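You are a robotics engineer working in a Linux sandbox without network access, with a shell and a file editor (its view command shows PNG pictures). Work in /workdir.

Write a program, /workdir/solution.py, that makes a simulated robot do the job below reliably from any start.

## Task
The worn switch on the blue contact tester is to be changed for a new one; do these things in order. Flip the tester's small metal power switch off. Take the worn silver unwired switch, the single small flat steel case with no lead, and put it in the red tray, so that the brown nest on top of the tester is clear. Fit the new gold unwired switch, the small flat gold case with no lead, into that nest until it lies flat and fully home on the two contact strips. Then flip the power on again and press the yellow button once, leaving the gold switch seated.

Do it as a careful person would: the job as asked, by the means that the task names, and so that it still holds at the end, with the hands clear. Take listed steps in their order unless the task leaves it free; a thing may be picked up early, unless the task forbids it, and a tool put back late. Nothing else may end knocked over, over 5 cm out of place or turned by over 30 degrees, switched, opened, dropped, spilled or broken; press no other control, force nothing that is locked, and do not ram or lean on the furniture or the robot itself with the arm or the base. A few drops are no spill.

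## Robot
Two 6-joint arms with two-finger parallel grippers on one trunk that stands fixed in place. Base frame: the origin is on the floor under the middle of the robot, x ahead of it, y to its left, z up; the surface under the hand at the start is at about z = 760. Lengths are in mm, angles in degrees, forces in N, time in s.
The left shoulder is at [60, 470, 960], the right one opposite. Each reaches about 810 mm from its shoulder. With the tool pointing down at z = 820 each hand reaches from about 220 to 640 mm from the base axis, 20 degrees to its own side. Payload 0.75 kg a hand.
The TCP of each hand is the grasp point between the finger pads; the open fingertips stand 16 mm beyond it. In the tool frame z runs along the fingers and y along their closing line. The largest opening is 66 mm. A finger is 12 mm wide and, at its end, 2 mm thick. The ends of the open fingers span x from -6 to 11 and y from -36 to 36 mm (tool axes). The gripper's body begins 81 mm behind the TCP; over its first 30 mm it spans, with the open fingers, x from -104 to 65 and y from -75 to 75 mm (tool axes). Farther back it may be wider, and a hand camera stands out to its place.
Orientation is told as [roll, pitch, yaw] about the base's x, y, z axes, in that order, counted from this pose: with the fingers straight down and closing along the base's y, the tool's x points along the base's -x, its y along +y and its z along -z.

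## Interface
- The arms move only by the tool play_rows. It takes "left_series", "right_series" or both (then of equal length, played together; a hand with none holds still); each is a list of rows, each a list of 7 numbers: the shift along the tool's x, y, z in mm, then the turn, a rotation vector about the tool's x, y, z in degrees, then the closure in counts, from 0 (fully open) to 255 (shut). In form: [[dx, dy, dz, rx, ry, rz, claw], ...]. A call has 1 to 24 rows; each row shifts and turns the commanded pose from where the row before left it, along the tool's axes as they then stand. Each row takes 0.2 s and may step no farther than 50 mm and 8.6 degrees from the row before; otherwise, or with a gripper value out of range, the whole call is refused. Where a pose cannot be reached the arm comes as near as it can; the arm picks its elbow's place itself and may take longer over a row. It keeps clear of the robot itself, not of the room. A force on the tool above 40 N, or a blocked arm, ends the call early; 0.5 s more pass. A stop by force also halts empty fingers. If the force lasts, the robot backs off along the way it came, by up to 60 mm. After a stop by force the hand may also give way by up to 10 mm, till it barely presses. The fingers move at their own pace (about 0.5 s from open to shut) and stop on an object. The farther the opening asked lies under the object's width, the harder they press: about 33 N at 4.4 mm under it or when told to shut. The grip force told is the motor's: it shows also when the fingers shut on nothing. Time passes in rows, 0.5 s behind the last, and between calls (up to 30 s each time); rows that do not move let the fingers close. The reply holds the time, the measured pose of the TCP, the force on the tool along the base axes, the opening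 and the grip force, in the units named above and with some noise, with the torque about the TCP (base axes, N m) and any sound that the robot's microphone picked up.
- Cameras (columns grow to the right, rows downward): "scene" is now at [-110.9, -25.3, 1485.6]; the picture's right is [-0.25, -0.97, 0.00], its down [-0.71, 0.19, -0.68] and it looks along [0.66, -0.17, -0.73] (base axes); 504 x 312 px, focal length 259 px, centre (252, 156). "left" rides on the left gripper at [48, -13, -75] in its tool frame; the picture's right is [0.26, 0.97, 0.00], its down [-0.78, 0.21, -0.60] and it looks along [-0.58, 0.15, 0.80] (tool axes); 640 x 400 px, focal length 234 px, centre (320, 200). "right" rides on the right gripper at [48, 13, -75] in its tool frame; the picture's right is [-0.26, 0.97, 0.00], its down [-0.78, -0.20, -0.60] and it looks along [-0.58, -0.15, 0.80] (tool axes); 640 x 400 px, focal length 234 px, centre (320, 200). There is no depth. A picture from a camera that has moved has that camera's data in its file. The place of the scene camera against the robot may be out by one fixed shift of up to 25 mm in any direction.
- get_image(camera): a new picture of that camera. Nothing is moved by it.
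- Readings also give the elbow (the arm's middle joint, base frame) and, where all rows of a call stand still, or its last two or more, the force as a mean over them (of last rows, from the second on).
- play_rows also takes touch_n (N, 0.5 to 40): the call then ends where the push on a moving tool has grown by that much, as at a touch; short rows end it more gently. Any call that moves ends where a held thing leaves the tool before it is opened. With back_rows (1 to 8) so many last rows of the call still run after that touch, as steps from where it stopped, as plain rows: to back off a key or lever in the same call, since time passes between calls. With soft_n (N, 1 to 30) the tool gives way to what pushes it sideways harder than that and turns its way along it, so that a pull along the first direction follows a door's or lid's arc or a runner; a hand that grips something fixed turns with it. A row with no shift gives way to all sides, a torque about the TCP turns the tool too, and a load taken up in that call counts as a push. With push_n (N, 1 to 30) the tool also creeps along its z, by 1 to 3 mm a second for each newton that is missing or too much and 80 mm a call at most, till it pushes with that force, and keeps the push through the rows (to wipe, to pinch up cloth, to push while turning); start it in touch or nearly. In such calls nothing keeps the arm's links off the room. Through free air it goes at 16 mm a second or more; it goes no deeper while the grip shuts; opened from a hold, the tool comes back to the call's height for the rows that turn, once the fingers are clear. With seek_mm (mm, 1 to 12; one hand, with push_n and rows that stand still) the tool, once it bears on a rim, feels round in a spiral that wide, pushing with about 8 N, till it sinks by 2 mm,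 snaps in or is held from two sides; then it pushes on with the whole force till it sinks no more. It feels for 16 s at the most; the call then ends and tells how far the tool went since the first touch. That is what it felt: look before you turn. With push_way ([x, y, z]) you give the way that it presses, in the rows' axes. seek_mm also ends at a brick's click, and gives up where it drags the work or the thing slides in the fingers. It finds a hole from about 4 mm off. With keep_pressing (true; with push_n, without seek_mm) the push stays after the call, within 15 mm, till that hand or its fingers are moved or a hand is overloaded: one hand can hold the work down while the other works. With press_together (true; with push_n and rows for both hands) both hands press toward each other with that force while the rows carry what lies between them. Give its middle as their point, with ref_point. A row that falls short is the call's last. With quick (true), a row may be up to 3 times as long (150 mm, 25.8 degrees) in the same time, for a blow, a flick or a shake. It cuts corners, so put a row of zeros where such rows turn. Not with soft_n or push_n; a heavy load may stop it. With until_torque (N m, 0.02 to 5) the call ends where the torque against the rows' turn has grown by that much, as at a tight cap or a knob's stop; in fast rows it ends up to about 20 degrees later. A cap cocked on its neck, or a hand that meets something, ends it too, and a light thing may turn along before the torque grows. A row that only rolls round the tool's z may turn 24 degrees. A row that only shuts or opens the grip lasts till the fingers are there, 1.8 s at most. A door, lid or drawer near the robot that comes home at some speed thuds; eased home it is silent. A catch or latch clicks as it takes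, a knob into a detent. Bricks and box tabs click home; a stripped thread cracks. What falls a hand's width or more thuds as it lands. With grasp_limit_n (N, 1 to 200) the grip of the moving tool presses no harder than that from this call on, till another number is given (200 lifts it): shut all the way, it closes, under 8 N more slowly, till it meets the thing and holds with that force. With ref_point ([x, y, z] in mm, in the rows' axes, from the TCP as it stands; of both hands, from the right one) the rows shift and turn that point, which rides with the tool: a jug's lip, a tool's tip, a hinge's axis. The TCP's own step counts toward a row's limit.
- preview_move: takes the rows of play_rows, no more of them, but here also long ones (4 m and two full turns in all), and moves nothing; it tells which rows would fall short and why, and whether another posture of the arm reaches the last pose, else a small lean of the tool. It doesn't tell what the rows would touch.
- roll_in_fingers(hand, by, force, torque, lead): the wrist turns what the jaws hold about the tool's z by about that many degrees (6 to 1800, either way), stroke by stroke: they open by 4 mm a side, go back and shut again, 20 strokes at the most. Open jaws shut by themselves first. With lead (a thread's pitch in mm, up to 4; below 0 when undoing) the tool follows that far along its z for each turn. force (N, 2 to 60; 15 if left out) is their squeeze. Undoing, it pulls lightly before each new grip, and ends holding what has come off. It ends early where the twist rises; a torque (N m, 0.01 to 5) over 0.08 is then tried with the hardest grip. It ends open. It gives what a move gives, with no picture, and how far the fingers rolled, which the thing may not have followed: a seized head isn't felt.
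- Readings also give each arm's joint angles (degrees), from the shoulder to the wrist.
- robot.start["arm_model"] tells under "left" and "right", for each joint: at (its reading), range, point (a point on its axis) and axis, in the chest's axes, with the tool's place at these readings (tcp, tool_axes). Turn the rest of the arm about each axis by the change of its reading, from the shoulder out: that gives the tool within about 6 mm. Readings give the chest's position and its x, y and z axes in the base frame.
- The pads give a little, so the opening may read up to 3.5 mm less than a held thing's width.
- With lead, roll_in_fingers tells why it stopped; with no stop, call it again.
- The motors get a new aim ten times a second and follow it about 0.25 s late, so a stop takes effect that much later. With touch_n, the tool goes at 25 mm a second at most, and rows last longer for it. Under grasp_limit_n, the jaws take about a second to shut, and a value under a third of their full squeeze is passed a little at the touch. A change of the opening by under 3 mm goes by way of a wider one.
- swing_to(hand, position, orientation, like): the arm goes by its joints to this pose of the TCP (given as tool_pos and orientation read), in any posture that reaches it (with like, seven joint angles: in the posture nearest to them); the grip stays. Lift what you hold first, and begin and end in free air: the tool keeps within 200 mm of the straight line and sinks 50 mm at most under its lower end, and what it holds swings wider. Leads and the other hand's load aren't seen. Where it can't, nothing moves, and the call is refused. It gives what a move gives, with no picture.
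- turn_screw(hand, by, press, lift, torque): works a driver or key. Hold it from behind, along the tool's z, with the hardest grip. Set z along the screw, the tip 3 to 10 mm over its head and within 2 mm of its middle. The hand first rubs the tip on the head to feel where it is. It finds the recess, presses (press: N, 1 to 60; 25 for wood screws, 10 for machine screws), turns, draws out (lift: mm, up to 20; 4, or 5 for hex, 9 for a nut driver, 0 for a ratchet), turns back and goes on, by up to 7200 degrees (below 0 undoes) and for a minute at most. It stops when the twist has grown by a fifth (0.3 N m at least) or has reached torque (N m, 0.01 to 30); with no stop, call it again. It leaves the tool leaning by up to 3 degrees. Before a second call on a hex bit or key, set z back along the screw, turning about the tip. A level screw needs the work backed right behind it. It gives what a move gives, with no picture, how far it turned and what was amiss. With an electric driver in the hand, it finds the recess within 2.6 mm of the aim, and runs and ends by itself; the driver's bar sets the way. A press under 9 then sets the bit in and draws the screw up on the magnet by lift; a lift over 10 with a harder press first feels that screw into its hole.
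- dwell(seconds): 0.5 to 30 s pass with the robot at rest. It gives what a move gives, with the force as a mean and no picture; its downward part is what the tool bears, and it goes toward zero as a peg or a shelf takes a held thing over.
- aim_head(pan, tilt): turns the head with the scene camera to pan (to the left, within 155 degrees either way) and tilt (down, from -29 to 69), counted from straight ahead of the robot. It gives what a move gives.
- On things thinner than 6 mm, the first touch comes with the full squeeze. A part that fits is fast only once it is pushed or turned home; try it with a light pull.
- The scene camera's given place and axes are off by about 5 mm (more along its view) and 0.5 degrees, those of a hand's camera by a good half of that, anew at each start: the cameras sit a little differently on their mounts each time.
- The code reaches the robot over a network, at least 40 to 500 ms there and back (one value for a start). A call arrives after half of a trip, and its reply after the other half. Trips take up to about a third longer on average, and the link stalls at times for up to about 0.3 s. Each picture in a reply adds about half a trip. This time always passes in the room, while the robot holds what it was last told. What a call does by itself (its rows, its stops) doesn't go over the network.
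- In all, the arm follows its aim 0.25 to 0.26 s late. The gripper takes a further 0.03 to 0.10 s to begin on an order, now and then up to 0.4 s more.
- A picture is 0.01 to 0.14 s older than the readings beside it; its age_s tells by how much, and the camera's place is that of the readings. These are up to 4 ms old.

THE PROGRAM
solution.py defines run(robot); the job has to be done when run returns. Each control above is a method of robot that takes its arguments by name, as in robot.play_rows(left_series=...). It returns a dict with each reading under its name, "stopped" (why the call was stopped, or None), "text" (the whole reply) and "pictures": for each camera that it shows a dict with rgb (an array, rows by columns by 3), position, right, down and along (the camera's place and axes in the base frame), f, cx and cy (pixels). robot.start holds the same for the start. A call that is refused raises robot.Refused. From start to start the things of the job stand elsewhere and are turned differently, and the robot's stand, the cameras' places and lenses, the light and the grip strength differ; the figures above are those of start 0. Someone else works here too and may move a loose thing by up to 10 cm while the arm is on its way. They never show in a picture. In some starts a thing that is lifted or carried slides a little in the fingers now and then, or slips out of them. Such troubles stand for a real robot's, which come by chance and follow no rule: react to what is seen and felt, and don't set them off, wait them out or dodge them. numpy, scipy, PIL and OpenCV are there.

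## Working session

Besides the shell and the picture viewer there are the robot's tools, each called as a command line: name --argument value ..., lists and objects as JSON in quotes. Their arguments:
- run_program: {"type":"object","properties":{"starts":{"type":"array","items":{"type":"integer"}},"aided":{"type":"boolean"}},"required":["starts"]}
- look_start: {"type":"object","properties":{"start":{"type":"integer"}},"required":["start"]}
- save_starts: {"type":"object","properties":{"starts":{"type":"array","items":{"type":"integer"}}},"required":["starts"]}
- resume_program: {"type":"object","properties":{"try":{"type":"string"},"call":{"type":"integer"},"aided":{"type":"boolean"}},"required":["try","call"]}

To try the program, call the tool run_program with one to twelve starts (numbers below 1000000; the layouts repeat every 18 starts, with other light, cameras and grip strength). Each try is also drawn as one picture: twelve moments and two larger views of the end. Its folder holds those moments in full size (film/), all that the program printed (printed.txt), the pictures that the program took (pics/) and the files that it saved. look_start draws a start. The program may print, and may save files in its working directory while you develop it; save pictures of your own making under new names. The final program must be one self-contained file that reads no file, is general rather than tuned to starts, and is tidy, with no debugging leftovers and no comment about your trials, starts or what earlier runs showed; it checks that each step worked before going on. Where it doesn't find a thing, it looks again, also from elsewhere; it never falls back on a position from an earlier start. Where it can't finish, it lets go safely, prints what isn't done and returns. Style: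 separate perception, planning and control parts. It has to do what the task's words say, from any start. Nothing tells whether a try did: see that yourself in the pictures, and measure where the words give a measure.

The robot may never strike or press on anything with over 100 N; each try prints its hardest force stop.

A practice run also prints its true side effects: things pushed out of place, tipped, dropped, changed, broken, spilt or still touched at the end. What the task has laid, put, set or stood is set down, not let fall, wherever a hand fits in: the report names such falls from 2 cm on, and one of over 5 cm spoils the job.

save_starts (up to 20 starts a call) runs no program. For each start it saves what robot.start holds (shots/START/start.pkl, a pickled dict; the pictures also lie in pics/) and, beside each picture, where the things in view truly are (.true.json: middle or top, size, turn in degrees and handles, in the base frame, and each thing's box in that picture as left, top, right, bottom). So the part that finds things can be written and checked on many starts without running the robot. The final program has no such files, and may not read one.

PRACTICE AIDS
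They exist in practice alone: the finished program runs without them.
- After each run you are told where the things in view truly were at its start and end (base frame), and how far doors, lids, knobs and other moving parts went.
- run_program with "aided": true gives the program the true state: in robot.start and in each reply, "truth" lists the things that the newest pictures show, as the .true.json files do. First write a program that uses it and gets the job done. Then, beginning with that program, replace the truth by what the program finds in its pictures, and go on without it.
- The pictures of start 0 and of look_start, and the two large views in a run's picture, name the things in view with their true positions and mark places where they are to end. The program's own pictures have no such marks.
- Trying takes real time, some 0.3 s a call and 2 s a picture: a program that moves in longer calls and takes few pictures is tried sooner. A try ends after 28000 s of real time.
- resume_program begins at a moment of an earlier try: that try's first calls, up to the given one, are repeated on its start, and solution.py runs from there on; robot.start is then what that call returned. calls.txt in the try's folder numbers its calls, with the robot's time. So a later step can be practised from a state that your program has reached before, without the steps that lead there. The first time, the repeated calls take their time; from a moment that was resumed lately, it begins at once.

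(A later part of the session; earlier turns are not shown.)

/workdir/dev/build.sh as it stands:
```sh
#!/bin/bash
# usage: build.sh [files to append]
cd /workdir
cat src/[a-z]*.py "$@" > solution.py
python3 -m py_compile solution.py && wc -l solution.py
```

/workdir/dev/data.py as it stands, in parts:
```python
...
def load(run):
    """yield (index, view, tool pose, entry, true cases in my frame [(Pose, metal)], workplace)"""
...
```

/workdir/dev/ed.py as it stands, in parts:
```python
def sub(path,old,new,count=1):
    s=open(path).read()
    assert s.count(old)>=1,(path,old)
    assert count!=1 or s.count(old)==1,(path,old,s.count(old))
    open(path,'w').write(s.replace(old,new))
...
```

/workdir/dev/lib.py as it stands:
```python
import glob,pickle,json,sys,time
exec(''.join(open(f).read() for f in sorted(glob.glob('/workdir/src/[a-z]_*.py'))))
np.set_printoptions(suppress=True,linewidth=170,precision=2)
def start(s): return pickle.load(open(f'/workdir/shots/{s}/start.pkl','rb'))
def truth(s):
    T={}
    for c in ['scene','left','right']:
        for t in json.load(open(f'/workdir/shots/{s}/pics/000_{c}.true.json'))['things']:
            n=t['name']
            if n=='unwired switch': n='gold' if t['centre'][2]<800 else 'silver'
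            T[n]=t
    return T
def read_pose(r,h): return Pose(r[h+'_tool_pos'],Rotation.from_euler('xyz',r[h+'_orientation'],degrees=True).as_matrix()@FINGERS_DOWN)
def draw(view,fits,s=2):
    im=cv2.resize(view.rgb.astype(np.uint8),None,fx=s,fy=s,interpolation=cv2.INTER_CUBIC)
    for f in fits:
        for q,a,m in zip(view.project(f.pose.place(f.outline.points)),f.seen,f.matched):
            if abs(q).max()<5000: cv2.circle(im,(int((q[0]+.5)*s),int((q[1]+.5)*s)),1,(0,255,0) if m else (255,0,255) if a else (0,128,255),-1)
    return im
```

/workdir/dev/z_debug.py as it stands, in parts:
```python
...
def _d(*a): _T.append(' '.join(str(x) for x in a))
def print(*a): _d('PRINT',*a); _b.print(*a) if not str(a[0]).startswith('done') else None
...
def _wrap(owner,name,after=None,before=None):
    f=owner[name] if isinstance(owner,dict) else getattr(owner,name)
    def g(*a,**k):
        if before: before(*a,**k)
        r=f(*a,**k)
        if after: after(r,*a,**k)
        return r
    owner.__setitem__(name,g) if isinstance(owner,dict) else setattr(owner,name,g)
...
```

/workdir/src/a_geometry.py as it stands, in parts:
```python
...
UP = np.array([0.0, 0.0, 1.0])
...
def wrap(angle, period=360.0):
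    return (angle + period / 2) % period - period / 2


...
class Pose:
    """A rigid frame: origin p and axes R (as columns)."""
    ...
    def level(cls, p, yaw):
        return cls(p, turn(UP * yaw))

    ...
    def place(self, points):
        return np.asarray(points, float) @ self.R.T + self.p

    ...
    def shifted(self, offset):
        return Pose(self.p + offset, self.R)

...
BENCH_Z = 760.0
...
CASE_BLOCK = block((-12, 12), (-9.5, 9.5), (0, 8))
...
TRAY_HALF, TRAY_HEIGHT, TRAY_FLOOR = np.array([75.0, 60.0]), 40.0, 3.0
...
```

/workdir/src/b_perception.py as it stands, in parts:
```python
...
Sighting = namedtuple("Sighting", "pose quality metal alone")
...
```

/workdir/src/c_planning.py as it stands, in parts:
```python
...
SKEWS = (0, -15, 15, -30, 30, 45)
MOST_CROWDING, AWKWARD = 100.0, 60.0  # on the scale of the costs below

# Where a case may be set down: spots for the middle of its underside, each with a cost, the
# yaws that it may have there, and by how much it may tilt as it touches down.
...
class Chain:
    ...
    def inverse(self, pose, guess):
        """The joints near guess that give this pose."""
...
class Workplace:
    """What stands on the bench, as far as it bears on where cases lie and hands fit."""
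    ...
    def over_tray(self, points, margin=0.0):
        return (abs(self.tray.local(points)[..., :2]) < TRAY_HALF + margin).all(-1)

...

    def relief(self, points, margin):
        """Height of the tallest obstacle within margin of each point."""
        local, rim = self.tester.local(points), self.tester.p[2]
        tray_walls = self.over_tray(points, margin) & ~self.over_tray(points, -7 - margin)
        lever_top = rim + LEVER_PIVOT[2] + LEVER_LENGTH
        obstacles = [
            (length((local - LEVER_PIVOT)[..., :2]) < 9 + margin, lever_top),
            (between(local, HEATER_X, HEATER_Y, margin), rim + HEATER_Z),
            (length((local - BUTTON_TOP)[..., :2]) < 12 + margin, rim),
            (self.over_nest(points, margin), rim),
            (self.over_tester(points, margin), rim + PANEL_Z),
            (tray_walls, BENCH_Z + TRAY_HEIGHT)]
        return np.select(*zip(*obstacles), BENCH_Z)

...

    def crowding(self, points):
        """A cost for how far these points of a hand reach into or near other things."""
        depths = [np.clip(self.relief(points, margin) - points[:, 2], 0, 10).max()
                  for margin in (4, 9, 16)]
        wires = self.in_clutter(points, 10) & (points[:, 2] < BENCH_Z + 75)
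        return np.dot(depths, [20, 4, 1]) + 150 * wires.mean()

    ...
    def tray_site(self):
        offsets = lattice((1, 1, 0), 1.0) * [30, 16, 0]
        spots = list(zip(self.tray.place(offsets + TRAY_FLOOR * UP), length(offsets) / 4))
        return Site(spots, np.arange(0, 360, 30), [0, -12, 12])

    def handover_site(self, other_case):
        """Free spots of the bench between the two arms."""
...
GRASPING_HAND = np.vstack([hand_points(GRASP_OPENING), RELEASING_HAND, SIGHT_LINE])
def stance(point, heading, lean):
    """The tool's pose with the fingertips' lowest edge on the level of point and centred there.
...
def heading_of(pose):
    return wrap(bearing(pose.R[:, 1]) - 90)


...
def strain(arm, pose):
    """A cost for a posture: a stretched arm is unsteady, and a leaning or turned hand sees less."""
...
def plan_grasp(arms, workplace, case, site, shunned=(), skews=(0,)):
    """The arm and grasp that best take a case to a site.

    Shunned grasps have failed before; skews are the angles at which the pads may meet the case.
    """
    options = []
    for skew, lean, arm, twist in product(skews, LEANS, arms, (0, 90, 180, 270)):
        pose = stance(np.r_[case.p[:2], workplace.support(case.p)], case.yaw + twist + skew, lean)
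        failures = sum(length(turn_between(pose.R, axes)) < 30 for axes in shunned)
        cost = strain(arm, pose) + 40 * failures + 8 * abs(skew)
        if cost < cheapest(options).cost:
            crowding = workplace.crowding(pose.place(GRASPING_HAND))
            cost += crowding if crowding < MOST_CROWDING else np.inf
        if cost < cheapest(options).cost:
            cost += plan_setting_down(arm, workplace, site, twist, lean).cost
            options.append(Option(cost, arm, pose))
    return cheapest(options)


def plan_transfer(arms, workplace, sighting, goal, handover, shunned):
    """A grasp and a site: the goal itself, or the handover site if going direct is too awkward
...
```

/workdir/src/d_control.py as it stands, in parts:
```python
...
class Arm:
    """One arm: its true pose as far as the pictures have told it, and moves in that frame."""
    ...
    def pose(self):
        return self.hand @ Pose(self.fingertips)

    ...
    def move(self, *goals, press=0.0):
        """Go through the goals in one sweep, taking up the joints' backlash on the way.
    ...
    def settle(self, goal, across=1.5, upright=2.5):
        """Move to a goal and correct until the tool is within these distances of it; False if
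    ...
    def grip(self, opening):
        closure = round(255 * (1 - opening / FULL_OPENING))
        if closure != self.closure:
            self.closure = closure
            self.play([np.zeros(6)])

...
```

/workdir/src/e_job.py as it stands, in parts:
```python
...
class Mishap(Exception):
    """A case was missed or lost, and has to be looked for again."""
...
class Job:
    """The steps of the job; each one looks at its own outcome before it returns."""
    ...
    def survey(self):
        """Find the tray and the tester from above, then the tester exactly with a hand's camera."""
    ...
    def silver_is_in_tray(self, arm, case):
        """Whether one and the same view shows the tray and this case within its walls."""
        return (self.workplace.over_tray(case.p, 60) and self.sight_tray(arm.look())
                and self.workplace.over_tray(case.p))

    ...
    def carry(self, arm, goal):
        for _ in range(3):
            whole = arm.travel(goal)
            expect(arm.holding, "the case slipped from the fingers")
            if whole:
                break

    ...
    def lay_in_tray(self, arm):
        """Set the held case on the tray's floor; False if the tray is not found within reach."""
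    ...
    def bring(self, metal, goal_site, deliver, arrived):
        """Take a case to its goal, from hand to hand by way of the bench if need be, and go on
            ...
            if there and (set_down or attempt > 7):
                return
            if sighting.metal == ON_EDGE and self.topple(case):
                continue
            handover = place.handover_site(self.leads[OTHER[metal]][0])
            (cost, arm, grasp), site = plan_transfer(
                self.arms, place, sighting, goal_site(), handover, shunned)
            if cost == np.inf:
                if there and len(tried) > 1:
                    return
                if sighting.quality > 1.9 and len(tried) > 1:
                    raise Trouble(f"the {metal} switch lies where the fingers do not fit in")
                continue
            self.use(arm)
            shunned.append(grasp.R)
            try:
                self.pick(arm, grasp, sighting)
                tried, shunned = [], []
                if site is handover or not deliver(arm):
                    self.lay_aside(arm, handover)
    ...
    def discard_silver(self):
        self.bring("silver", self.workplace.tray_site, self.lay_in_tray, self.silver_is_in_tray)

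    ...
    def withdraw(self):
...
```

```bash
cd /workdir && cat dev/t60.py && cat dev/z_edge.py && cat dev/sum.sh && cat dev/ed.py && sed -n 1,187p src/a_geometry.py
```

```text
exec(open('/workdir/dev/lib.py').read())
rng=np.random.default_rng(0)
class R: pass
res=[]
for s in (12,13,15,17):
    r=R(); r.start=start(s); arms=[Arm(r,h) for h in('left','right')]; T=truth(s)
    tester=Pose.level(np.array(T['tester nest']['top'])+[0,0,2],0); tray=Pose.level(np.r_[T['parts tray']['centre'][:2],760],T['parts tray']['yaw'])
    W=Workplace(tester,tray,np.zeros((1,3))); hs=W.handover_site(np.array(T['gold']['centre']))
    def clear(P):
        low=P[P[:,2]<BENCH_Z+TRAY_HEIGHT+2]; return (TRAY_HALF-3-abs(tray.local(low)[:,:2])).min()
    W0=Workplace(tester,Pose([0,2000,760]),np.zeros((1,3)))
    for k in range(25):
        while True:
            c=Pose.level([rng.uniform(-75,75),rng.uniform(-60,60),3],rng.uniform(0,180))
            if (abs(c.place(CASE_BLOCK)[:,:2])<TRAY_HALF-3).all(): break
        case=tray@c; row=[plan_grasp(arms,W,case,hs,(),SKEWS).cost<np.inf]
        poses=[p for p in (stance(case.p,case.yaw+t+sk,l) for t in(0,90,180,270) for sk in SKEWS for l in LEANS) if min(strain(a,p) for a in arms)<np.inf and W0.crowding(p.place(GRASPING_HAND))<100]
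        for op,offs in((48,[0]),(36,[0]),(48,[0,-5,5]),(36,[0,-5,5])):
            H=hand_points(op); row.append(max([clear(p.shifted(o*compass(heading_of(p))).place(H)) for p in poses for o in offs]))
        res.append(row)
res=np.array(res,float); print('now',res[:,0].mean())
for th in(4,0,-4,-8,-12): print(th,(res[:,1:]>th).mean(0))


# ---- experiment: drop the silver case on its edge near the tray's walls, and recover ----
import random as _rnd
def _truths():
    T=_S.get('truth') or []; tr=[t for t in T if t['name']=='parts tray']
    return ' '.join(f"{np.array(t['centre'])-_S['nest']-[0,0,6]} y{t['yaw']:.0f} t{t['tilt']}" for t in T if t['name']=='unwired switch')
_wrap(Job,'look_down',lambda r,*a:r and _d('  true',_truths()))
def _run(robot):
    _S['nest']=np.array(next(t['top'] for t in robot.start['truth'] if t['name']=='tester nest'))
    _rnd.seed(int(abs(robot.start['left_force'][0]*1000+robot.start['left_tool_pos'][0]*77))+_SEED)
    job = Job(robot); job.survey(); W=job.workplace
    globals()['print']=lambda *a:_d('PRINT',*a)
    job.discard_silver()
    for k in range(4):
        st={'dropped':False}
        def deliver(arm):
            if st['dropped']: return job.lay_in_tray(arm)
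            lean=arm.load.inverse().tilt; ax=_rnd.randint(0,1); o=np.array([_rnd.uniform(-1,1)*45,_rnd.uniform(-1,1)*30,0]); o[ax]=_rnd.choice([-1,1])*(TRAY_HALF[ax]-_rnd.uniform(16,30))
            p=W.tray.place(o)+118*UP; h=(1 if arm.side=='right' else -1)*_rnd.uniform(55,100)
            up=stance(p+40*UP,h,20); job.carry(arm,up); pose=stance(p,h,min(lean+88,95)); arm.move(stance(p+40*UP,h,55),pose); arm.settle(pose,3,4)
            arm.grip(50); arm.move(stance(p+40*UP,h,55),up); arm.grip(0); st['dropped']=True; st['t']=len(_T); st['n']=len(_LOG); _d('DROP',o,lean)
            raise Mishap('dropped')
        try: job.bring('silver',W.tray_site,deliver,lambda arm,case: st['dropped'] and job.silver_is_in_tray(arm,case)); ok='ok'
        except Trouble as e: ok=f'TROUBLE {e}'
        tail=_T[st.get('t',0):]
        line=f"{ok} looks {st.get('n')}-{len(_LOG)} "+' '.join(l.split()[0][:7]+('(edge)' if 'on edge' in l else '') for l in tail if l.startswith(('FOUND','TOPPLE','PICK','LAY','PRINT')))
        _d('RESULT',line); _b.print(line)
        if ok!='ok': break
    job.withdraw()
_SEED=0
#!/bin/bash
# one line per try: plan costs, retries, stops, seat room
for d in /workdir/runs/$1_start*; do
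  t=$d/trace.txt
  echo "$(basename $d) plans $(grep '^PLAN ' $t | awk '{printf "%s%s ",$2,substr($NF,1,1)}') flips $(grep -c FLIP $t) grips $(grep -c 'grip 0' $t) looks $(grep -c 'look#' $t) stops $(grep -c STOP $t) trackfail $(grep -c 'TRACK FAIL' $t) room $(grep seated $t | sed -E 's/.*room (\S+).*/\1/' | tr '\n' ' ') clicks $(grep -c click $t) thud $(grep -c thud $t)"
done
def sub(path,old,new,count=1):
    s=open(path).read()
    assert s.count(old)>=1,(path,old)
    assert count!=1 or s.count(old)==1,(path,old,s.count(old))
    open(path,'w').write(s.replace(old,new))
A,B,C,D,J=['/workdir/src/'+n+'.py' for n in('a_geometry','b_perception','c_planning','d_control','e_job')]
"""Change the worn silver switch on the blue contact tester for the new gold one.

The arms' readings are millimetres and degrees off, so the tester itself is the ruler: its
outlines are fitted to the hand cameras' pictures, which tells where a hand truly is, and the
switch cases and the tray are found in that frame.  Lengths are in mm, angles in degrees.

Parts: geometry and shapes, perception, planning, control, the job.
"""
from collections import namedtuple
from contextlib import suppress
from itertools import product

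import cv2
import numpy as np
from scipy.ndimage import gaussian_filter1d, maximum_filter
from scipy.spatial import cKDTree
from scipy.spatial.transform import Rotation

# ======================================================================================
# Geometry and shapes
# ======================================================================================

UP = np.array([0.0, 0.0, 1.0])
FINGERS_DOWN = np.diag([-1.0, 1.0, -1.0])


def turn(rotation_vector):
    return Rotation.from_rotvec(rotation_vector, degrees=True).as_matrix()


def turn_between(start, end):
    """Rotation vector, in base axes, that takes one orientation to another."""
    return Rotation.from_matrix(end @ start.T).as_rotvec(degrees=True)


def wrap(angle, period=360.0):
    return (angle + period / 2) % period - period / 2


def compass(angle):
    return np.array([np.cos(np.radians(angle)), np.sin(np.radians(angle)), 0.0])


def bearing(vector):
    return np.degrees(np.arctan2(vector[1], vector[0]))


def length(vector):
    return np.linalg.norm(vector, axis=-1)


def between(points, xs, ys, margin):
    """Whether points lie over a rectangle that is widened by margin."""
    x, y = points[..., 0], points[..., 1]
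    return (x > xs[0] - margin) & (x < xs[1] + margin) & (y > ys[0] - margin) & (y < ys[1] + margin)


def lattice(half_spans, step):
    """Offsets on a regular grid that reaches half_spans either way along x, y and z."""
    axes = [np.arange(-(span // step), span // step + 1) * step for span in half_spans]
    return np.stack(np.meshgrid(*axes, indexing="ij"), -1).reshape(-1, 3)


def square_grid(half_span, step):
    """A level lattice, kept in rows along x and columns along y."""
    offsets = lattice((half_span, half_span, 0), step)
    return offsets.reshape(round(len(offsets) ** 0.5), -1, 3)


class Pose:
    """A rigid frame: origin p and axes R (as columns)."""

    def __init__(self, p, R=None):
        self.p = np.array(p, float)
        self.R = np.eye(3) if R is None else R

    @classmethod
    def level(cls, p, yaw):
        return cls(p, turn(UP * yaw))

    @property
    def yaw(self):
        return bearing(self.R[:, 0])

    @property
    def tilt(self):
        return np.degrees(np.arccos(min(1.0, abs(self.R[2, 2]))))

    def __matmul__(self, other):
        return Pose(self.place(other.p), self.R @ other.R)

    def inverse(self):
        return Pose(-self.R.T @ self.p, self.R.T)

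    def place(self, points):
        return np.asarray(points, float) @ self.R.T + self.p

    def local(self, points):
        return (np.asarray(points, float) - self.p) @ self.R

    def shifted(self, offset):
        return Pose(self.p + offset, self.R)

    def displaced(self, step):
        """The pose after a shift (first three numbers) and a turn about its origin (last three)."""
        return Pose(self.p + step[:3], turn(step[3:]) @ self.R)

    def displacement_to(self, other):
        return np.r_[other.p - self.p, turn_between(self.R, other.R)]


def block(xs, ys, zs):
    return np.array([[x, y, z] for z in zs for x in xs for y in ys], float)


def drum(x, y, radius, zs):
    return np.array([[x, y, z] + radius * compass(a) for z in zs for a in range(0, 360, 20)])


# A part is a convex solid.  Its tint weighs log(R, G, B) so that the part outscores its
# surroundings; PLAIN stands for a contrast of any kind.
Part = namedtuple("Part", "corners tint")
PLAIN, WARM, RED, DARK = (0, 0, 0), (1, 0, -1), (1, -1, 0), (-0.15, -0.15, -0.15)

BENCH_Z = 760.0

# The tester's frame: origin in the middle of the nest's pocket, level with the nest's rim;
# x towards the display, y to the left, z up.
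RIM_HEIGHT = 72.0
PANEL_Z, POCKET_Z = -9.2, -2.0
NEST_HALF = np.array([22.4, 27.3])
POCKET_HALF = np.array([12.5, 15.0])
HOUSING_X, HOUSING_Y = (-47.0, 107.0), (-159.0, 55.0)
BUTTON_TOP = np.array([-3.0, -72.0, -0.6])
TESTER_MIDDLE = np.array([20.0, -50.0, 0.0])
DISPLAY_MIDDLE = np.array([63.0, -12.0, PANEL_Z + 0.6])
LEVER_PIVOT, LEVER_LENGTH = np.array([-3.0, -125.0, -6.0]), 22.0
HOUSING = block(HOUSING_X, HOUSING_Y, (-RIM_HEIGHT, 0))
TESTER_PARTS = (
    Part(block((-43.7, 103.8), (-155.5, 51.8), [PANEL_Z]), WARM),
    Part(block((48.4, 77.7), (-62.8, 38.7), [PANEL_Z + 0.6]), DARK),
    Part(block((-22.4, 22.4), (-27.35, 27.35), (PANEL_Z, -0.35)), RED),
    Part(drum(*BUTTON_TOP[:2], 11.8, (PANEL_Z + 0.5, BUTTON_TOP[2])), WARM),
)

# The tester is bolted to the bench, beside a heater; these are in its frame too.
HEATER_X, HEATER_Y, HEATER_Z = (-47.0, 140.0), (-480.0, -208.0), 10.0
HEATER = block(HEATER_X, HEATER_Y, (-RIM_HEIGHT, HEATER_Z))
SLOT_X, SLOT_Y = (-35.0, 107.0), (-208.0, -159.0)  # between the two, where their flanges lie
BENCH_FRONT_X = -298.0

# A switch case's frame: origin in the middle of its underside, x along its length.
CASE_SIZE = np.array([24.0, 19.0, 8.0])
CASE_BLOCK = block((-12, 12), (-9.5, 9.5), (0, 8))
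CASE_PARTS = (
    Part(block((-11.7, 11.7), (-9.2, 9.2), [8.0]), PLAIN),
    Part(block((-12.0, 12.0), (-9.5, 9.5), (0.5, 7.5)), PLAIN),
)

# A case with one edge on a wall of the pocket: its pose in the tester's frame, but for its yaw,
# and how far from there it may lie along x and y.
LEANING_RESTS = [rest for way in (-1, 1) for rest in (
    (Pose([5.5 * way, 0, -1.35], turn([0, -10 * way, 0])), (3, 8)),
    (Pose([0, 5.5 * way, -1.0], turn([5 * way, 0, 0])), (8, 3)))]

# The tray's frame: origin in the middle of its underside, x along its length.
TRAY_HALF, TRAY_HEIGHT, TRAY_FLOOR = np.array([75.0, 60.0]), 40.0, 3.0
TRAY_BLOCK = block((-75, 75), (-60, 60), (0, TRAY_HEIGHT))

# One finger in the tool's frame, with y counted outwards from its pad.
FINGER_END = np.array([[8, 0.26, 16], [-2, 0, 15.2], [12.75, 12.7, -9.5], [-10.7, 2.35, -9.5]])
FINGER_HULLS = (
    np.array([[8, 0, 16], [-2, 0, 15.2], [14, 16, -16], [-27, 7, -58], [21, 0, -58],
              [21, 30, -58], [-27, 30, -40]], float),
    np.array([[13, 10, -22], [16, 22, -27], [24, 30, -38], [27, 30, -50], [24, 31, -60],
              [11, 38, -66], [-27, 30, -58], [25, 0, -50]], float),
)
FULL_OPENING = 66.0
TIP, TIP_HALF_WIDTH = np.array([3.0, 0.0, 16.0]), 5.0
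GRIPPER_BODY = np.vstack([lattice((85, 75, 0), 17.0) + [-19, 0, -81],
                          lattice((20, 40, 0), 20.0) + [50, 0, -65]])
SIGHT_LINE = np.linspace([18, 0, -2], [34, 0, -48], 6)  # from between the pads to the camera


def both_fingers(points, opening):
    """The given points of one finger, placed on each of the two."""
    return [(points + [0, opening / 2, 0]) * [1, side, 1] for side in (-1, 1)]
```

```bash
cd /workdir && cat src/d_control.py
```

```text
# ======================================================================================
# Control
# ======================================================================================

class Calibration:
    """How an arm's true pose departs from its readings, learnt from sightings of the tester.

    The unknowns are the zeros of the six joints, the camera's seat on the hand and the place of
    the shoulder.  An error is a shift and a turn of the hand, in base axes.
    """

    SPREAD = np.array([2.5, 0.5, 0.5, 2, 2, 2, 2, 2, 2, 0.3, 0.3, 0.3, 18, 18, 2])
    NOISE = np.array([1, 1, 1, 0.25, 0.25, 0.25])

    def __init__(self, chain):
        self.chain, self.sightings = chain, []
        self.unknowns, self.covariance = np.zeros(15), np.diag(self.SPREAD ** 2)
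        self.remainder = np.zeros(6)

    def sensitivity(self, joints):
        tool, jacobian = self.chain.forward(joints)
        return np.hstack([jacobian, np.kron(np.eye(2), tool.R), np.eye(6, 3)])

    def error(self, joints):
        return self.sensitivity(joints) @ self.unknowns + self.remainder

    def doubt(self, joints):
        """How far (mm) the hand may truly be from where it is reckoned to be."""
        gain = self.sensitivity(joints)[:3]
        return min(45.0, 3 + 2.5 * np.trace(gain @ self.covariance @ gain.T) ** 0.5)

    def learn(self, joints, error):
        """Fit the unknowns anew to all sightings, giving little weight to stray ones."""
        self.sightings.append((self.sensitivity(joints) / self.NOISE[:, None], error / self.NOISE))
        gains, errors = map(np.array, zip(*self.sightings))
        weights = np.ones(len(errors))
        for _ in range(5):
            self.covariance = np.linalg.inv(np.einsum("n,nij,nik", weights, gains, gains)
                                            + np.diag(self.SPREAD ** -2))
            self.unknowns = self.covariance @ np.einsum("n,nij,ni", weights, gains, errors)
            weights = 1 / (1 + ((gains @ self.unknowns - errors) ** 2).mean(1) / 2)
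        self.remainder += error - self.error(joints)


class Arm:
    """One arm: its true pose as far as the pictures have told it, and moves in that frame."""

    def __init__(self, robot, side):
        self.robot, self.side = robot, side
        self.chain = Chain(robot.start, side)
        self.calibration = Calibration(self.chain)
        self.clicks = 0
        self.take_in(robot.start)
        self.aim, self.closure = self.joints, 0
        self.load, self.origin = None, None
        self.fingertips = np.zeros(3)
        self.mount = self.reading.inverse() @ camera_pose(robot.start["pictures"][side])
        self.portraits = [robot.start["pictures"][side]["rgb"]]
        self.rest = stance(np.array([270, self.chain.shoulder[1] * 0.75, BENCH_Z + 280]), 0, 0)

    # ---- what is known of the arm ----

    def take_in(self, reply):
        angles = Rotation.from_euler("xyz", reply[f"{self.side}_orientation"], degrees=True)
        self.reading = Pose(reply[f"{self.side}_tool_pos"], angles.as_matrix() @ FINGERS_DOWN)
        self.joints = self.chain.inverse(
            self.reading, np.array(reply[f"{self.side}_joint angles"])[Chain.USED])
        self.error = self.calibration.error(self.joints)
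        self.opening, self.force = reply[f"{self.side}_width"], reply[f"{self.side}_force"]
        self.clicks += "click" in str(reply.get("heard"))

    @property
    def hand(self):
        """The frame that carries the camera; the fingers stand a little off it."""
        return self.reading.displaced(self.error)

    @property
    def pose(self):
        return self.hand @ Pose(self.fingertips)

    @property
    def camera(self):
        return self.mount.p - self.fingertips

    @property
    def holding(self):
        return self.closure == 255 and self.opening > 3.0

    @property
    def parked(self):
        return length(self.pose.p - self.rest.p) < 40

    def as_reading(self, pose):
        """The reading that stands for a true pose, going by the error in the present posture."""
        return (pose @ Pose(-self.fingertips)).displaced(-self.error)

    def reading_at(self, pose):
        """The reading that stands for a true pose, going by the error in the posture there."""
        error = self.calibration.error(self.chain.posture(self.as_reading(pose)))
        return (pose @ Pose(-self.fingertips)).displaced(-error)

    def correct(self, correction):
        """Learn from a correction that carries the hand from its reckoned pose to its true one."""
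        self.error = self.reading.displacement_to(correction @ self.hand)
        self.calibration.learn(self.joints, self.error)

    def correct_height(self, rise):
        self.calibration.remainder[2] += rise
        self.error = self.calibration.error(self.joints)

    def look(self):
        """A view from the hand's camera; the first few also tell how it sits to the fingers."""
        calibrating = self.closure == 0 and len(self.portraits) < 5
        if calibrating:
            self.take_in(self.robot.dwell(seconds=1.0))
        picture = self.robot.get_image(camera=self.side)["pictures"][self.side]
        if calibrating:
            self.calibrate(picture)
        self.reading = camera_pose(picture) @ self.mount.inverse()
        view = View(picture, self.hand @ self.mount)
        view.hide([self.pose.place(finger) for hull in FINGER_HULLS
                   for finger in both_fingers(hull, self.opening)])
        return view

    def calibrate(self, picture):
        """In the mean of several pictures the room blurs while the open fingers stay sharp."""
        self.portraits.append(picture["rgb"])
        blend = View({**picture, "rgb": np.mean(self.portraits, axis=0)}, self.mount)
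        fingers, share = fit_fingers(blend, Pose([0, 0, 0]), FULL_OPENING)
        if share > 0.7:
            self.fingertips = fingers.place(TIP) - TIP

    # ---- moves ----

    def leverage(self, joints):
        """How far the tool sinks (mm) for a degree of the shoulder."""
        return -self.chain.forward(joints)[1][2, 1]

    def sinking(self, depth):
        """The turn of the shoulder alone that lowers the tool by depth."""
        return np.array([0, depth / self.leverage(self.joints), 0, 0, 0, 0])

    def within_backlash(self, slack, joints):
        """Friction holds each joint up to so far behind its command; most of all the shoulder,
        and the more so the farther it reaches."""
        most = np.array([0.14, 0.6 + self.leverage(joints) / 17.5, 0.5, 0.13, 0.24, 0.18])
        return np.clip(slack, -most, most)

    def play(self, rows):
        """Play rows; False if they were cut short."""
        for first in range(0, len(rows), 24):
            series = [[*map(float, row), self.closure] for row in rows[first:first + 24]]
            reply = self.robot.play_rows(**{f"{self.side}_series": series})
            self.take_in(reply)
            if reply["stopped"] or any("out of reach" in key for key in reply):
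                self.aim = self.joints
                return False
        return True

    def command(self, aims, pressing=False):
        """Lead the motors' aim through these joint postures; False if it was cut short."""
        poses = [self.chain.forward(aim)[0] for aim in (self.aim, *aims)]
        self.aim = aims[-1]
        whole = self.play([row for step in zip(poses, poses[1:]) for row in rows_between(*step)])
        if not pressing:
            self.aim = self.joints + self.within_backlash(self.aim - self.joints, self.joints)
        return whole

    def trace(self, goals):
        """Joint postures along straight lines through the goals, slowing into each."""
        path, here, joints = [], self.reading, self.joints
        for goal in goals:
            end = self.chain.posture(goal)
            count = max(length(goal.p - here.p) / 28, abs(end - joints).max() / 6)
            shares = np.linspace(0, 1, int(count) + 2)[1:]
            if count > 0.5:
                shares = np.r_[shares[:-1], 1 - np.array([0.4, 0.1, 0]) / len(shares)]
            for share in shares:
                guess = joints + share * (end - joints)
                pose = Pose(here.p + share * (goal.p - here.p), self.chain.forward(guess)[0].R)
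                path.append(self.chain.inverse(self.chain.within_reach(pose), guess))
            here, joints = goal, end
        return path

    def move(self, *goals, press=0.0):
        """Go through the goals in one sweep, taking up the joints' backlash on the way.

        With press the shoulder is then told to sink so many mm more, which the soft arm turns
        into about as many newtons on what it meets.
        """
        joints, slack, aims = self.joints, self.aim - self.joints, []
        for posture in self.trace([self.reading_at(goal) for goal in goals]):
            slack = self.within_backlash(slack, posture) + 12 * (posture - joints)
            joints, slack = posture, self.within_backlash(slack, posture)
            aims.append(joints + slack)
        if press:
            aims.append(aims[-1] + self.sinking(press))
        return self.command(aims, pressing=press > 0)

    def nudge(self, goal):
        """Make a small correction without the shoulder, whose friction lets it move only in
        jumps of several mm; the tool's lean gives a little instead."""
        target, weights = self.as_reading(goal), np.array([1, 1, 1, 0.4, 0.4, 0.4])
        error = self.reading.displacement_to(target)
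        jacobian = self.chain.forward(self.joints)[1] * [1, 0, 1, 1, 1, 1]
        step = np.linalg.lstsq(weights[:, None] * jacobian, weights * error, rcond=None)[0]
        return self.command([self.joints + step + self.within_backlash(12 * step, self.joints)])

    def settle(self, goal, across=1.5, upright=2.5):
        """Move to a goal and correct until the tool is within these distances of it; False if
        the arm was stopped."""
        for _ in range(6):
            miss = self.pose.p - goal.p
            far = length(miss) > 8 or length(turn_between(self.pose.R, goal.R)) > 3
            if not far and length(miss[:2]) <= across and abs(miss[2]) <= upright:
                break
            if not (self.move if far else self.nudge)(goal):
                return False
        return True

    def travel(self, goal):
        """Go to a goal over everything on the bench; False if the arm was stopped on the way."""
        here = self.pose
        if length((goal.p - here.p)[:2]) < 15 and length(turn_between(here.R, goal.R)) < 12:
            return self.move(goal)
        return self.move(*[raised(end) for end in (here, goal) if raised(end).p[2] > end.p[2] + 5],
                         goal)

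    def touch_down(self, goal, doubt):
        """Sink to a goal, and up to doubt (mm) beyond, until something bears the tool, then ease
        off; returns by how much the tool has risen again, or None if nothing bore it."""
        press = 6.0 * min(1.0, self.leverage(self.joints) / 6) ** 2  # a folded arm is stiffer
        borne = False
        for depth in np.arange(0, doubt + 1, 5.0):
            lower = goal.shifted(-depth * UP)
            if not self.move(lower, press=press):
                break
            height, borne = self.pose.p[2], self.force[2] > 24
            if not borne and height > lower.p[2] - 2.5:
                self.command([self.aim + self.sinking(press)], pressing=True)
                borne = self.pose.p[2] > height - 1.5
            if borne:
                break
        lowest = self.pose.p[2]
        self.command([self.joints])
        return max(0.0, self.pose.p[2] - lowest) if borne else None

    def grip(self, opening):
        closure = round(255 * (1 - opening / FULL_OPENING))
        if closure != self.closure:
            self.closure = closure
            self.play([np.zeros(6)])

    def park(self):
        for _ in range(3):
            if not self.parked:
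                self.travel(self.rest)


def rows_between(start, end):
    """The fewest rows (without closure) that take a command from one pose to another."""
    twist = Rotation.from_matrix(start.R.T @ end.R).as_rotvec(degrees=True)
    count = 1 + int(max(length(end.p - start.p) / 49, length(twist) / 8.5))
    return [np.r_[(end.p - start.p) @ start.R @ turn(twist * step / count), twist] / count
            for step in range(count)]
```

```bash
cd /workdir && cp -r src src_bak_036 && python3 - <<'E'
exec(open('dev/ed.py').read())
sub(C,'''    def relief(self, points, margin):
        """Height of the tallest obstacle within margin of each point."""
        local, rim = self.tester.local(points), self.tester.p[2]
        tray_walls = self.over_tray(points, margin) & ~self.over_tray(points, -7 - margin)
''','''    def relief(self, points, margin, give=0.0):
        """Height of the tallest obstacle within margin of each point, with the tray's walls
        reckoned to give way outwards by so much."""
        local, rim = self.tester.local(points), self.tester.p[2]
        tray_walls = (self.over_tray(points, give + margin)
                      & ~self.over_tray(points, give - 7 - margin))
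''')
sub(C,'''    def crowding(self, points):
        """A cost for how far these points of a hand reach into or near other things."""
        depths = [np.clip(self.relief(points, margin) - points[:, 2], 0, 10).max()
''','''    def crowding(self, points, give=0.0):
        """A cost for how far these points of a hand reach into or near other things."""
        depths = [np.clip(self.relief(points, margin, give) - points[:, 2], 0, 10).max()
''')
sub(C,'''            crowding = workplace.crowding(pose.place(GRASPING_HAND))
            cost += crowding if crowding < MOST_CROWDING else np.inf
''','''            crowding, surcharge = workplace.crowding(pose.place(GRASPING_HAND)), 0
            if crowding >= MOST_CROWDING and workplace.over_tray(case.p):
                crowding, surcharge = workplace.crowding(pose.place(GRASPING_HAND), TRAY_GIVE), 400
            cost += crowding + surcharge if crowding < MOST_CROWDING else np.inf
''')
sub(C,'''MOST_CROWDING, AWKWARD = 100.0, 60.0  # on the scale of the costs below
''','''MOST_CROWDING, AWKWARD = 100.0, 60.0  # on the scale of the costs below
TRAY_GIVE = 10.0  # as a last resort, a hand in the light tray may come this much nearer its walls
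''')
sub(J,'''                if there and len(tried) > 1:
                    return
''','''                if there and len(tried) > 1:
                    print(f"{metal} switch: it fell into place, and no hand fits in to set it anew")
                    return
''')
E
dev/build.sh && python3 dev/lint.py; cat > dev/t61.py <<'E'
exec(open('/workdir/dev/lib.py').read())
import time
rng=np.random.default_rng(0)
class R: pass
res=[]
for s in (12,13,15,17):
    r=R(); r.start=start(s); arms=[Arm(r,h) for h in('left','right')]; T=truth(s)
    tester=Pose.level(np.array(T['tester nest']['top'])+[0,0,2],0); tray=Pose.level(np.r_[T['parts tray']['centre'][:2],760],T['parts tray']['yaw'])
    W=Workplace(tester,tray,np.zeros((1,3))); hs=W.handover_site(np.array(T['gold']['centre']))
    def clear(P):
        low=P[P[:,2]<BENCH_Z+TRAY_HEIGHT+2]; return (TRAY_HALF-3-abs(tray.local(low)[:,:2])).min()
    for k in range(25):
        while True:
            c=Pose.level([rng.uniform(-75,75),rng.uniform(-60,60),3],rng.uniform(0,180))
            if (abs(c.place(CASE_BLOCK)[:,:2])<TRAY_HALF-3).all(): break
        case=tray@c; t0=time.process_time()
        o,site=plan_transfer(arms,W,Sighting(case,2,'silver',True),W.tray_site(),hs,())
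        res.append([o.cost,clear(o.pose.place(GRASPING_HAND)) if o.cost<np.inf else np.nan,site is hs,time.process_time()-t0, abs(wrap(heading_of(o.pose)-case.yaw,90)) if o.cost<np.inf else np.nan])
res=np.array(res,float); print('feasible',(res[:,0]<np.inf).mean()); np.set_printoptions(precision=0,suppress=True,linewidth=200)
r=res[np.argsort(res[:,1])]; print(r[:35].T)
E
python3 dev/t61.py
```

```text
1846 solution.py
feasible 0.9
[[117. 152. 126. 114. 246. 221. 488. 996. 337. 471. 461. 481. 602. 566. 826. 608. 581. 596. 457. 445. 444. 435. 434. 434. 567. 433. 454. 417. 588. 438. 272. 478. 233. 316. 182.]
 [-41. -23. -21. -20. -17. -15. -12.  -8.  -8.  -2.  -2.  -2.  -2.  -1.  -1.  -0.  -0.  -0.   1.   2.   2.   2.   3.   3.   4.   4.   4.   5.   5.   6.   6.   7.   7.   7.   8.]
 [  0.   0.   0.   0.   1.   1.   0.   1.   1.   0.   0.   0.   1.   1.   1.   1.   1.   1.   0.   0.   0.   0.   0.   0.   1.   0.   0.   0.   1.   0.   1.   0.   1.   1.   1.]
 [  0.   1.   0.   0.   0.   0.   0.   0.   0.   0.   0.   0.   1.   0.   1.   0.   0.   0.   0.   0.   0.   0.   0.   1.   0.   1.   0.   0.   0.   1.   0.   1.   0.   1.   0.]
 [  0.   0.   0.   0.  15.  15.   0.  45.  15.   0.   0.   0.  15.  15.  45.  15.  15.  15.   0.   0.   0.   0.   0.   0.  15.   0.   0.   0.  15.   0.  15.   0.  15.  30.  15.]]
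```

```bash
cd /workdir && cat dev/z_drop.py && cat dev/z_debug.py
```

```text
# ---- experiment: let go in mid-carry, over and over, and recover ----
import random as _rnd
_DROP=dict(armed=False)
_carry=Job.carry; _play=Arm.play
def _carry2(s,arm,goal):
    _DROP['in']=length((goal.p-arm.pose.p)[:2])>60
    try: _carry(s,arm,goal)
    finally: _DROP['in']=False
def _play2(a,rows):
    if _DROP['armed'] and _DROP.get('in') and a.holding and len(rows)>6:
        _DROP['armed']=False; k=_rnd.randint(2,len(rows)-2)
        if k>20: _play(a,rows[:k-20]); rows=rows[k-20:]; k=20
        series=[[*map(float,r),255 if i<k-1 else 140] for i,r in enumerate(rows[:k+1])]
        a.take_in(a.robot.play_rows(**{a.side+'_series':series})); a.aim=a.joints
        _d('DROP',_tip(a)); _play(a,[np.zeros(6)]); return False
    return _play(a,rows)
Job.carry=_carry2; Arm.play=_play2
def _truths():
    T=_S.get('truth') or []; n=_S['nest']
    return ' '.join(f"{np.array(t['centre'])-n-[0,0,6]} y{t['yaw']:.0f} t{t['tilt']}" for t in T if t['name']=='unwired switch')
_wrap(Job,'look_down',lambda r,*a:r and _d('  true',_truths()))
def _run(robot):
    _S['nest']=np.array(next(t['top'] for t in robot.start['truth'] if t['name']=='tester nest'))
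    _rnd.seed(int(abs(robot.start['left_force'][0]*1000+robot.start['left_tool_pos'][0]*77)))
    job = Job(robot); job.survey(); W=job.workplace
    def attempt(name,f,drop):
        _DROP['armed']=drop; _d('TASK',name); n=len(_LOG); t=len(_T)
        try: f(); ok='ok'
        except Trouble as e: ok=f'TROUBLE {e}'
        line=f"{name}: {ok} looks {n}-{len(_LOG)} drags {sum(l.startswith('DRAG') for l in _T[t:])} topples {sum(l.startswith('TOPPLE') for l in _T[t:])} stops {sum('force on' in l for l in _T[t:])}"
        _d('RESULT',line); _b.print(line) if drop else None
        return ok=='ok'
    globals()['print']=lambda *a:_d('PRINT',*a)
    to_nest=lambda: job.bring("silver",W.nest_site,job.seat,lambda arm,case: W.over_nest(case.p))
    for k in range(3):
        if not attempt('silver',job.discard_silver,True): break
        if k<2 and not attempt('back',to_nest,False): break
    if not W.over_nest(job.leads['silver'][0]):
        site=W.handover_site(job.leads['silver'][0])
        def aside(arm): job.lay_aside(arm,site); return True
        for k in range(2):
            if not attempt('gold',job.fit_gold,True): break
            if k<1 and not attempt('aside',lambda: job.bring("gold",lambda:site,aside,lambda arm,case: not W.over_tester(case.p)),False): break
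    job.withdraw()


# ---- dev only ----
import pickle as _pk, functools as _ft, builtins as _b
np.set_printoptions(suppress=True,linewidth=200,precision=1)
_LOG=[]; _T=[]; _S={}
def _d(*a): _T.append(' '.join(str(x) for x in a))
def print(*a): _d('PRINT',*a); _b.print(*a) if not str(a[0]).startswith('done') else None
def _P(p): return 'None' if p is None else f'{p.p} y{p.yaw:.1f} t{p.tilt:.1f}'
def _tip(a):
    W=_S['job'].workplace
    p=a.pose.place(TIP); return f"{a.side[0]} tip{p if W is None else W.tester.local(p)} h{heading_of(a.pose):.0f} l{a.pose.tilt:.0f} w{a.opening}"
def _wrap(owner,name,after=None,before=None):
    f=owner[name] if isinstance(owner,dict) else getattr(owner,name)
    def g(*a,**k):
        if before: before(*a,**k)
        r=f(*a,**k)
        if after: after(r,*a,**k)
        return r
    owner.__setitem__(name,g) if isinstance(owner,dict) else setattr(owner,name,g)
class _Lite:
    def __init__(s,v): s.rgb,s.pose,s.focal,s.centre=v.rgb.astype(np.uint8),v.pose,v.focal,v.centre
def _look(v,a):
    _S['n']+=1
    for e in _LOG[:-3]:
        if isinstance(e['view'],View): e['view']=_Lite(e['view'])
    _LOG.append(dict(view=v,n=_S['n'],side=a.side,arm=a,tool_cam=v.pose.inverse()@a.pose,opening=a.opening,truth=_S.get('truth')))
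    _d(f' look#{len(_LOG)-1}',_tip(a))
def _take(r,a,reply):
    if reply.get('stopped') or any('out of reach' in k for k in reply): _d('  STOP',reply.get('stopped'),[k for k in reply if 'reach' in k],reply[a.side+'_force'])
    snd=[(k,reply[k]) for k in reply if 'sound' in k or 'heard' in k]
    if snd: _d('  SOUND',snd)
    _S['clock']=reply['clock']; _S['F']=reply[a.side+'_force']
def _loc(p):
    W=_S['job'].workplace; return _P(p if W is None or p is None else W.tester.inverse()@p)
def _true():
    T=_S.get('truth') or []; n=[t for t in T if t['name']=='tester nest']; c=[t for t in T if t['name']=='unwired switch']
    if not(n and c): return ''
    d=min(([*(np.array(t['centre'])-n[0]['top']-[0,0,6]),t['tilt']] for t in c),key=lambda d:np.abs(d[:2]).sum()); return f'TRUE{np.array(d)}'
_G=globals()
_wrap(Arm,'look',_look); _wrap(Arm,'take_in',_take)
_wrap(Arm,'calibrate',lambda r,a,p:_d('  fingers',a.side,a.fingertips,'mount err',(a.reading.inverse()@camera_pose(p)).p-a.mount.p))
_wrap(Arm,'correct',None,lambda a,e:_d('  correct',e.place(a.pose.p)-a.pose.p,turn_between(np.eye(3),e.R),f'doubt {a.calibration.doubt(a.joints):.0f}'))
_wrap(Arm,'correct_height',None,lambda a,e:_d(f'  correct z {e:.1f}'))
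_LAG=[]
_cmd=Arm.command
def _command(a,aims,pressing=False):
    j0,a0=a.joints.copy(),a.aim.copy(); r=_cmd(a,aims,pressing)
    _LAG.append(dict(side=a.side,j0=j0,a0=a0,aims=np.array(aims),j1=a.joints.copy(),lev=a.leverage(a.joints),pressing=pressing,ok=r,holding=a.holding)); return r
Arm.command=_command
_wrap(Arm,'move',lambda r,a,*g,**k:_d(f'   move t{_S["clock"]}',_tip(a),'miss',a.pose.p-g[-1].p,k or '',_S['F'] if k else ''))
_wrap(Arm,'nudge',lambda r,a,g:_d(f'   move nudge t{_S["clock"]}',_tip(a),'miss',a.pose.p-g.p))
_wrap(Arm,'touch_down',lambda r,a,g,d:_d('  touch',r))
_wrap(Arm,'grip',lambda r,a,o:_d('  grip',round(o),_tip(a)))
_wrap(_G,'track_tester',lambda r,v,e,d:_d('  TRACK FAIL',d) if r is None else None)
_wrap(_G,'find_tray',lambda r,*a:_d('  tray',_loc(r)))
_wrap(_G,'find_cases',lambda r,v,c,s:r and _d('  cases',round(c[2]),*[f'| {_loc(x.pose)} q{x.quality:.2f} {x.metal} {"" if x.alone else "crowded"}' for x in sorted(r,key=lambda x:-x.quality)[:2]]))
_wrap(_G,'find_cases',None,lambda v,c,s:_LOG[-1].setdefault('calls',[]).append((c,s)))
_wrap(_G,'fit_held_case',lambda r,v,t,g:_d('  held',g.p,'->',r.p,turn_between(g.R,r.R),'KEPT' if r is g else '',_loc(t@r),_true()))
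_wrap(_G,'fit_nested_case',lambda r,v,t,*a:_d('  nested',_loc(r[1]),f'{r[0]:.2f}'))
_wrap(_G,'seating_margin',lambda r,v,t:_d(f'  seated room {r:.2f}',_true()))
_wrap(_G,'read_display',lambda r,*a:_d('  ink',None if r is None else f'{np.nanpercentile(r,90):.2f} seen {np.isfinite(r).mean():.2f}'))
_wrap(_G,'same_text',lambda r,a,b:_d('  corr',np.corrcoef(a[np.isfinite(a+b)],b[np.isfinite(a+b)])[0,1]))
_wrap(_G,'plan_transfer',lambda r,*a:_d('PLAN',f'{r[0].cost:.0f}',r[0].arm and (r[0].arm.side,round(heading_of(r[0].pose)),round(r[0].pose.tilt),'skew',round(wrap(heading_of(r[0].pose)-a[2].pose.yaw,90))),'direct' if r[1] is a[3] else 'handover'))
_wrap(Job,'locate',lambda r,*a:_d('FOUND',_loc(r[0].pose),f'q{r[0].quality:.2f}',r[0].metal))
for _n in('locate','lay_in_tray','lay_aside','flip_lever','press_button','pick','seat','let_go','gold_is_seated','unburden','topple'):
    _wrap(Job,_n,None,lambda *a,_n=_n,**k:_d(_n.upper(),*[x for x in a if isinstance(x,str)]))
_wrap(Job,'__init__',None,lambda j,r:_S.update(job=j,n=0))
_run=run
class _Rob:
    def __init__(s,r): s._r=r
    def __getattr__(s,n): return getattr(s._r,n)
    def get_image(s,**k):
        r=s._r.get_image(**k); _S['truth']=[t for t in r.get('truth',[]) if t['name'] in('unwired switch','tester nest','parts tray')]; return r
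def run(robot):
    _S['truth0']=robot.start.get('truth')
    try: _run(_Rob(robot))
    finally:
        open('trace.txt','w').write('\n'.join(_T)+'\n')
        W=_S['job'].workplace
        out=[dict(rgb=e['view'].rgb.astype(np.uint8),pose=(e['view'].pose.p,e['view'].pose.R),f=e['view'].focal,c=e['view'].centre,tool_cam=(e['tool_cam'].p,e['tool_cam'].R),opening=e['opening'],side=e['side'],truth=e['truth'],calls=e.get('calls',[])) for e in _LOG]
        _pk.dump(_LAG,open('lag.pkl','wb')); _pk.dump(out,open('log.pkl','wb')); _pk.dump(W and (W.tester.p,W.tester.R),open('tester.pkl','wb'))
_wrap(_G,'plan_toppling',lambda r,a,W,c:_d('PLANTOPPLE',f'{r.cost:.0f}',r.arm and (r.arm.side,round(heading_of(r.pose)),round(r.pose.tilt),W.tester.local(r.pose.place(TIP))),_loc(c)))
_wrap(_G,'find_oddments',lambda r,*a:r and _d('  odd',*[_loc(p) for p in r]))
_wrap(Job,'novelties',lambda r,j,o:_d('NOVELTIES',[np.round(p[:2]).tolist() for p in r]))
_wrap(Job,'locate',None,lambda j,m,t:_d('  leads',[np.round(j.tester.local(p)[:2]).tolist() for p in j.leads[m]]))
```

```bash
cd /workdir && cat > dev/z_wall.py <<'E'


# ---- experiment: drop the silver case flat near the tray's walls, and recover ----
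import random as _rnd
def _truths():
    T=_S.get('truth') or []
    return ' '.join(f"{np.array(t['centre'])-_S['nest']-[0,0,6]} y{t['yaw']:.0f} t{t['tilt']}" for t in T if t['name'] in('unwired switch','parts tray'))
_wrap(Job,'look_down',lambda r,*a:r and _d('  true',_truths()))
def _trayp():
    t=[t for t in _S.get('truth') or [] if t['name']=='parts tray']
    if t: _S['trayp']=np.r_[t[0]['centre'][:2],t[0]['yaw']]
    return _S.get('trayp')
_wrap(Job,'look_down',lambda r,*a:_trayp())
def _run(robot):
    _S['nest']=np.array(next(t['top'] for t in robot.start['truth'] if t['name']=='tester nest'))
    _rnd.seed(int(abs(robot.start['left_force'][0]*1000+robot.start['left_tool_pos'][0]*77))+_SEED)
    job = Job(robot); job.survey(); W=job.workplace
    globals()['print']=lambda *a:_d('PRINT',*a)
    job.discard_silver()
    for k in range(4):
        st={'dropped':False}
        def deliver(arm):
            if st['dropped']: return job.lay_in_tray(arm)
            lean=arm.load.inverse().tilt
            for _ in range(50):
                ax=_rnd.randint(0,1); o=np.array([_rnd.uniform(-1,1)*55,_rnd.uniform(-1,1)*40,0]); o[ax]=_rnd.choice([-1,1])*(TRAY_HALF[ax]-_rnd.uniform(17,26))
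                p=W.tray.place(o)+46*UP; pose=stance(p,_rnd.uniform(-60,60),lean)
                if strain(arm,pose)<80: break
            job.carry(arm,pose); arm.settle(pose,2,3)
            arm.grip(50); arm.move(pose.shifted(40*UP)); arm.grip(0); st['dropped']=True; st['t']=len(_T); st['n']=len(_LOG); st['tr']=_trayp(); _d('DROP',o,lean)
            raise Mishap('dropped')
        try: job.bring('silver',W.tray_site,deliver,lambda arm,case: st['dropped'] and job.silver_is_in_tray(arm,case)); ok='ok'
        except Trouble as e: ok=f'TROUBLE {e}'
        tail=_T[st.get('t',0):]
        line=f"{ok} looks {st.get('n')}-{len(_LOG)} tray{_trayp()-st.get('tr',0)} "+' '.join((l.split()[1] if l.startswith('PLAN ') else l.split()[0][:5])+('(edge)' if 'on edge' in l else '') for l in tail if l.startswith(('TOPPLE','PLAN ','LAY','PRINT')))
        _d('RESULT',line); _b.print(line)
        if ok!='ok' or not st['dropped']: break
    job.withdraw()
_SEED=0
E
dev/build.sh dev/z_debug.py dev/z_wall.py
```

```text
1972 solution.py
```

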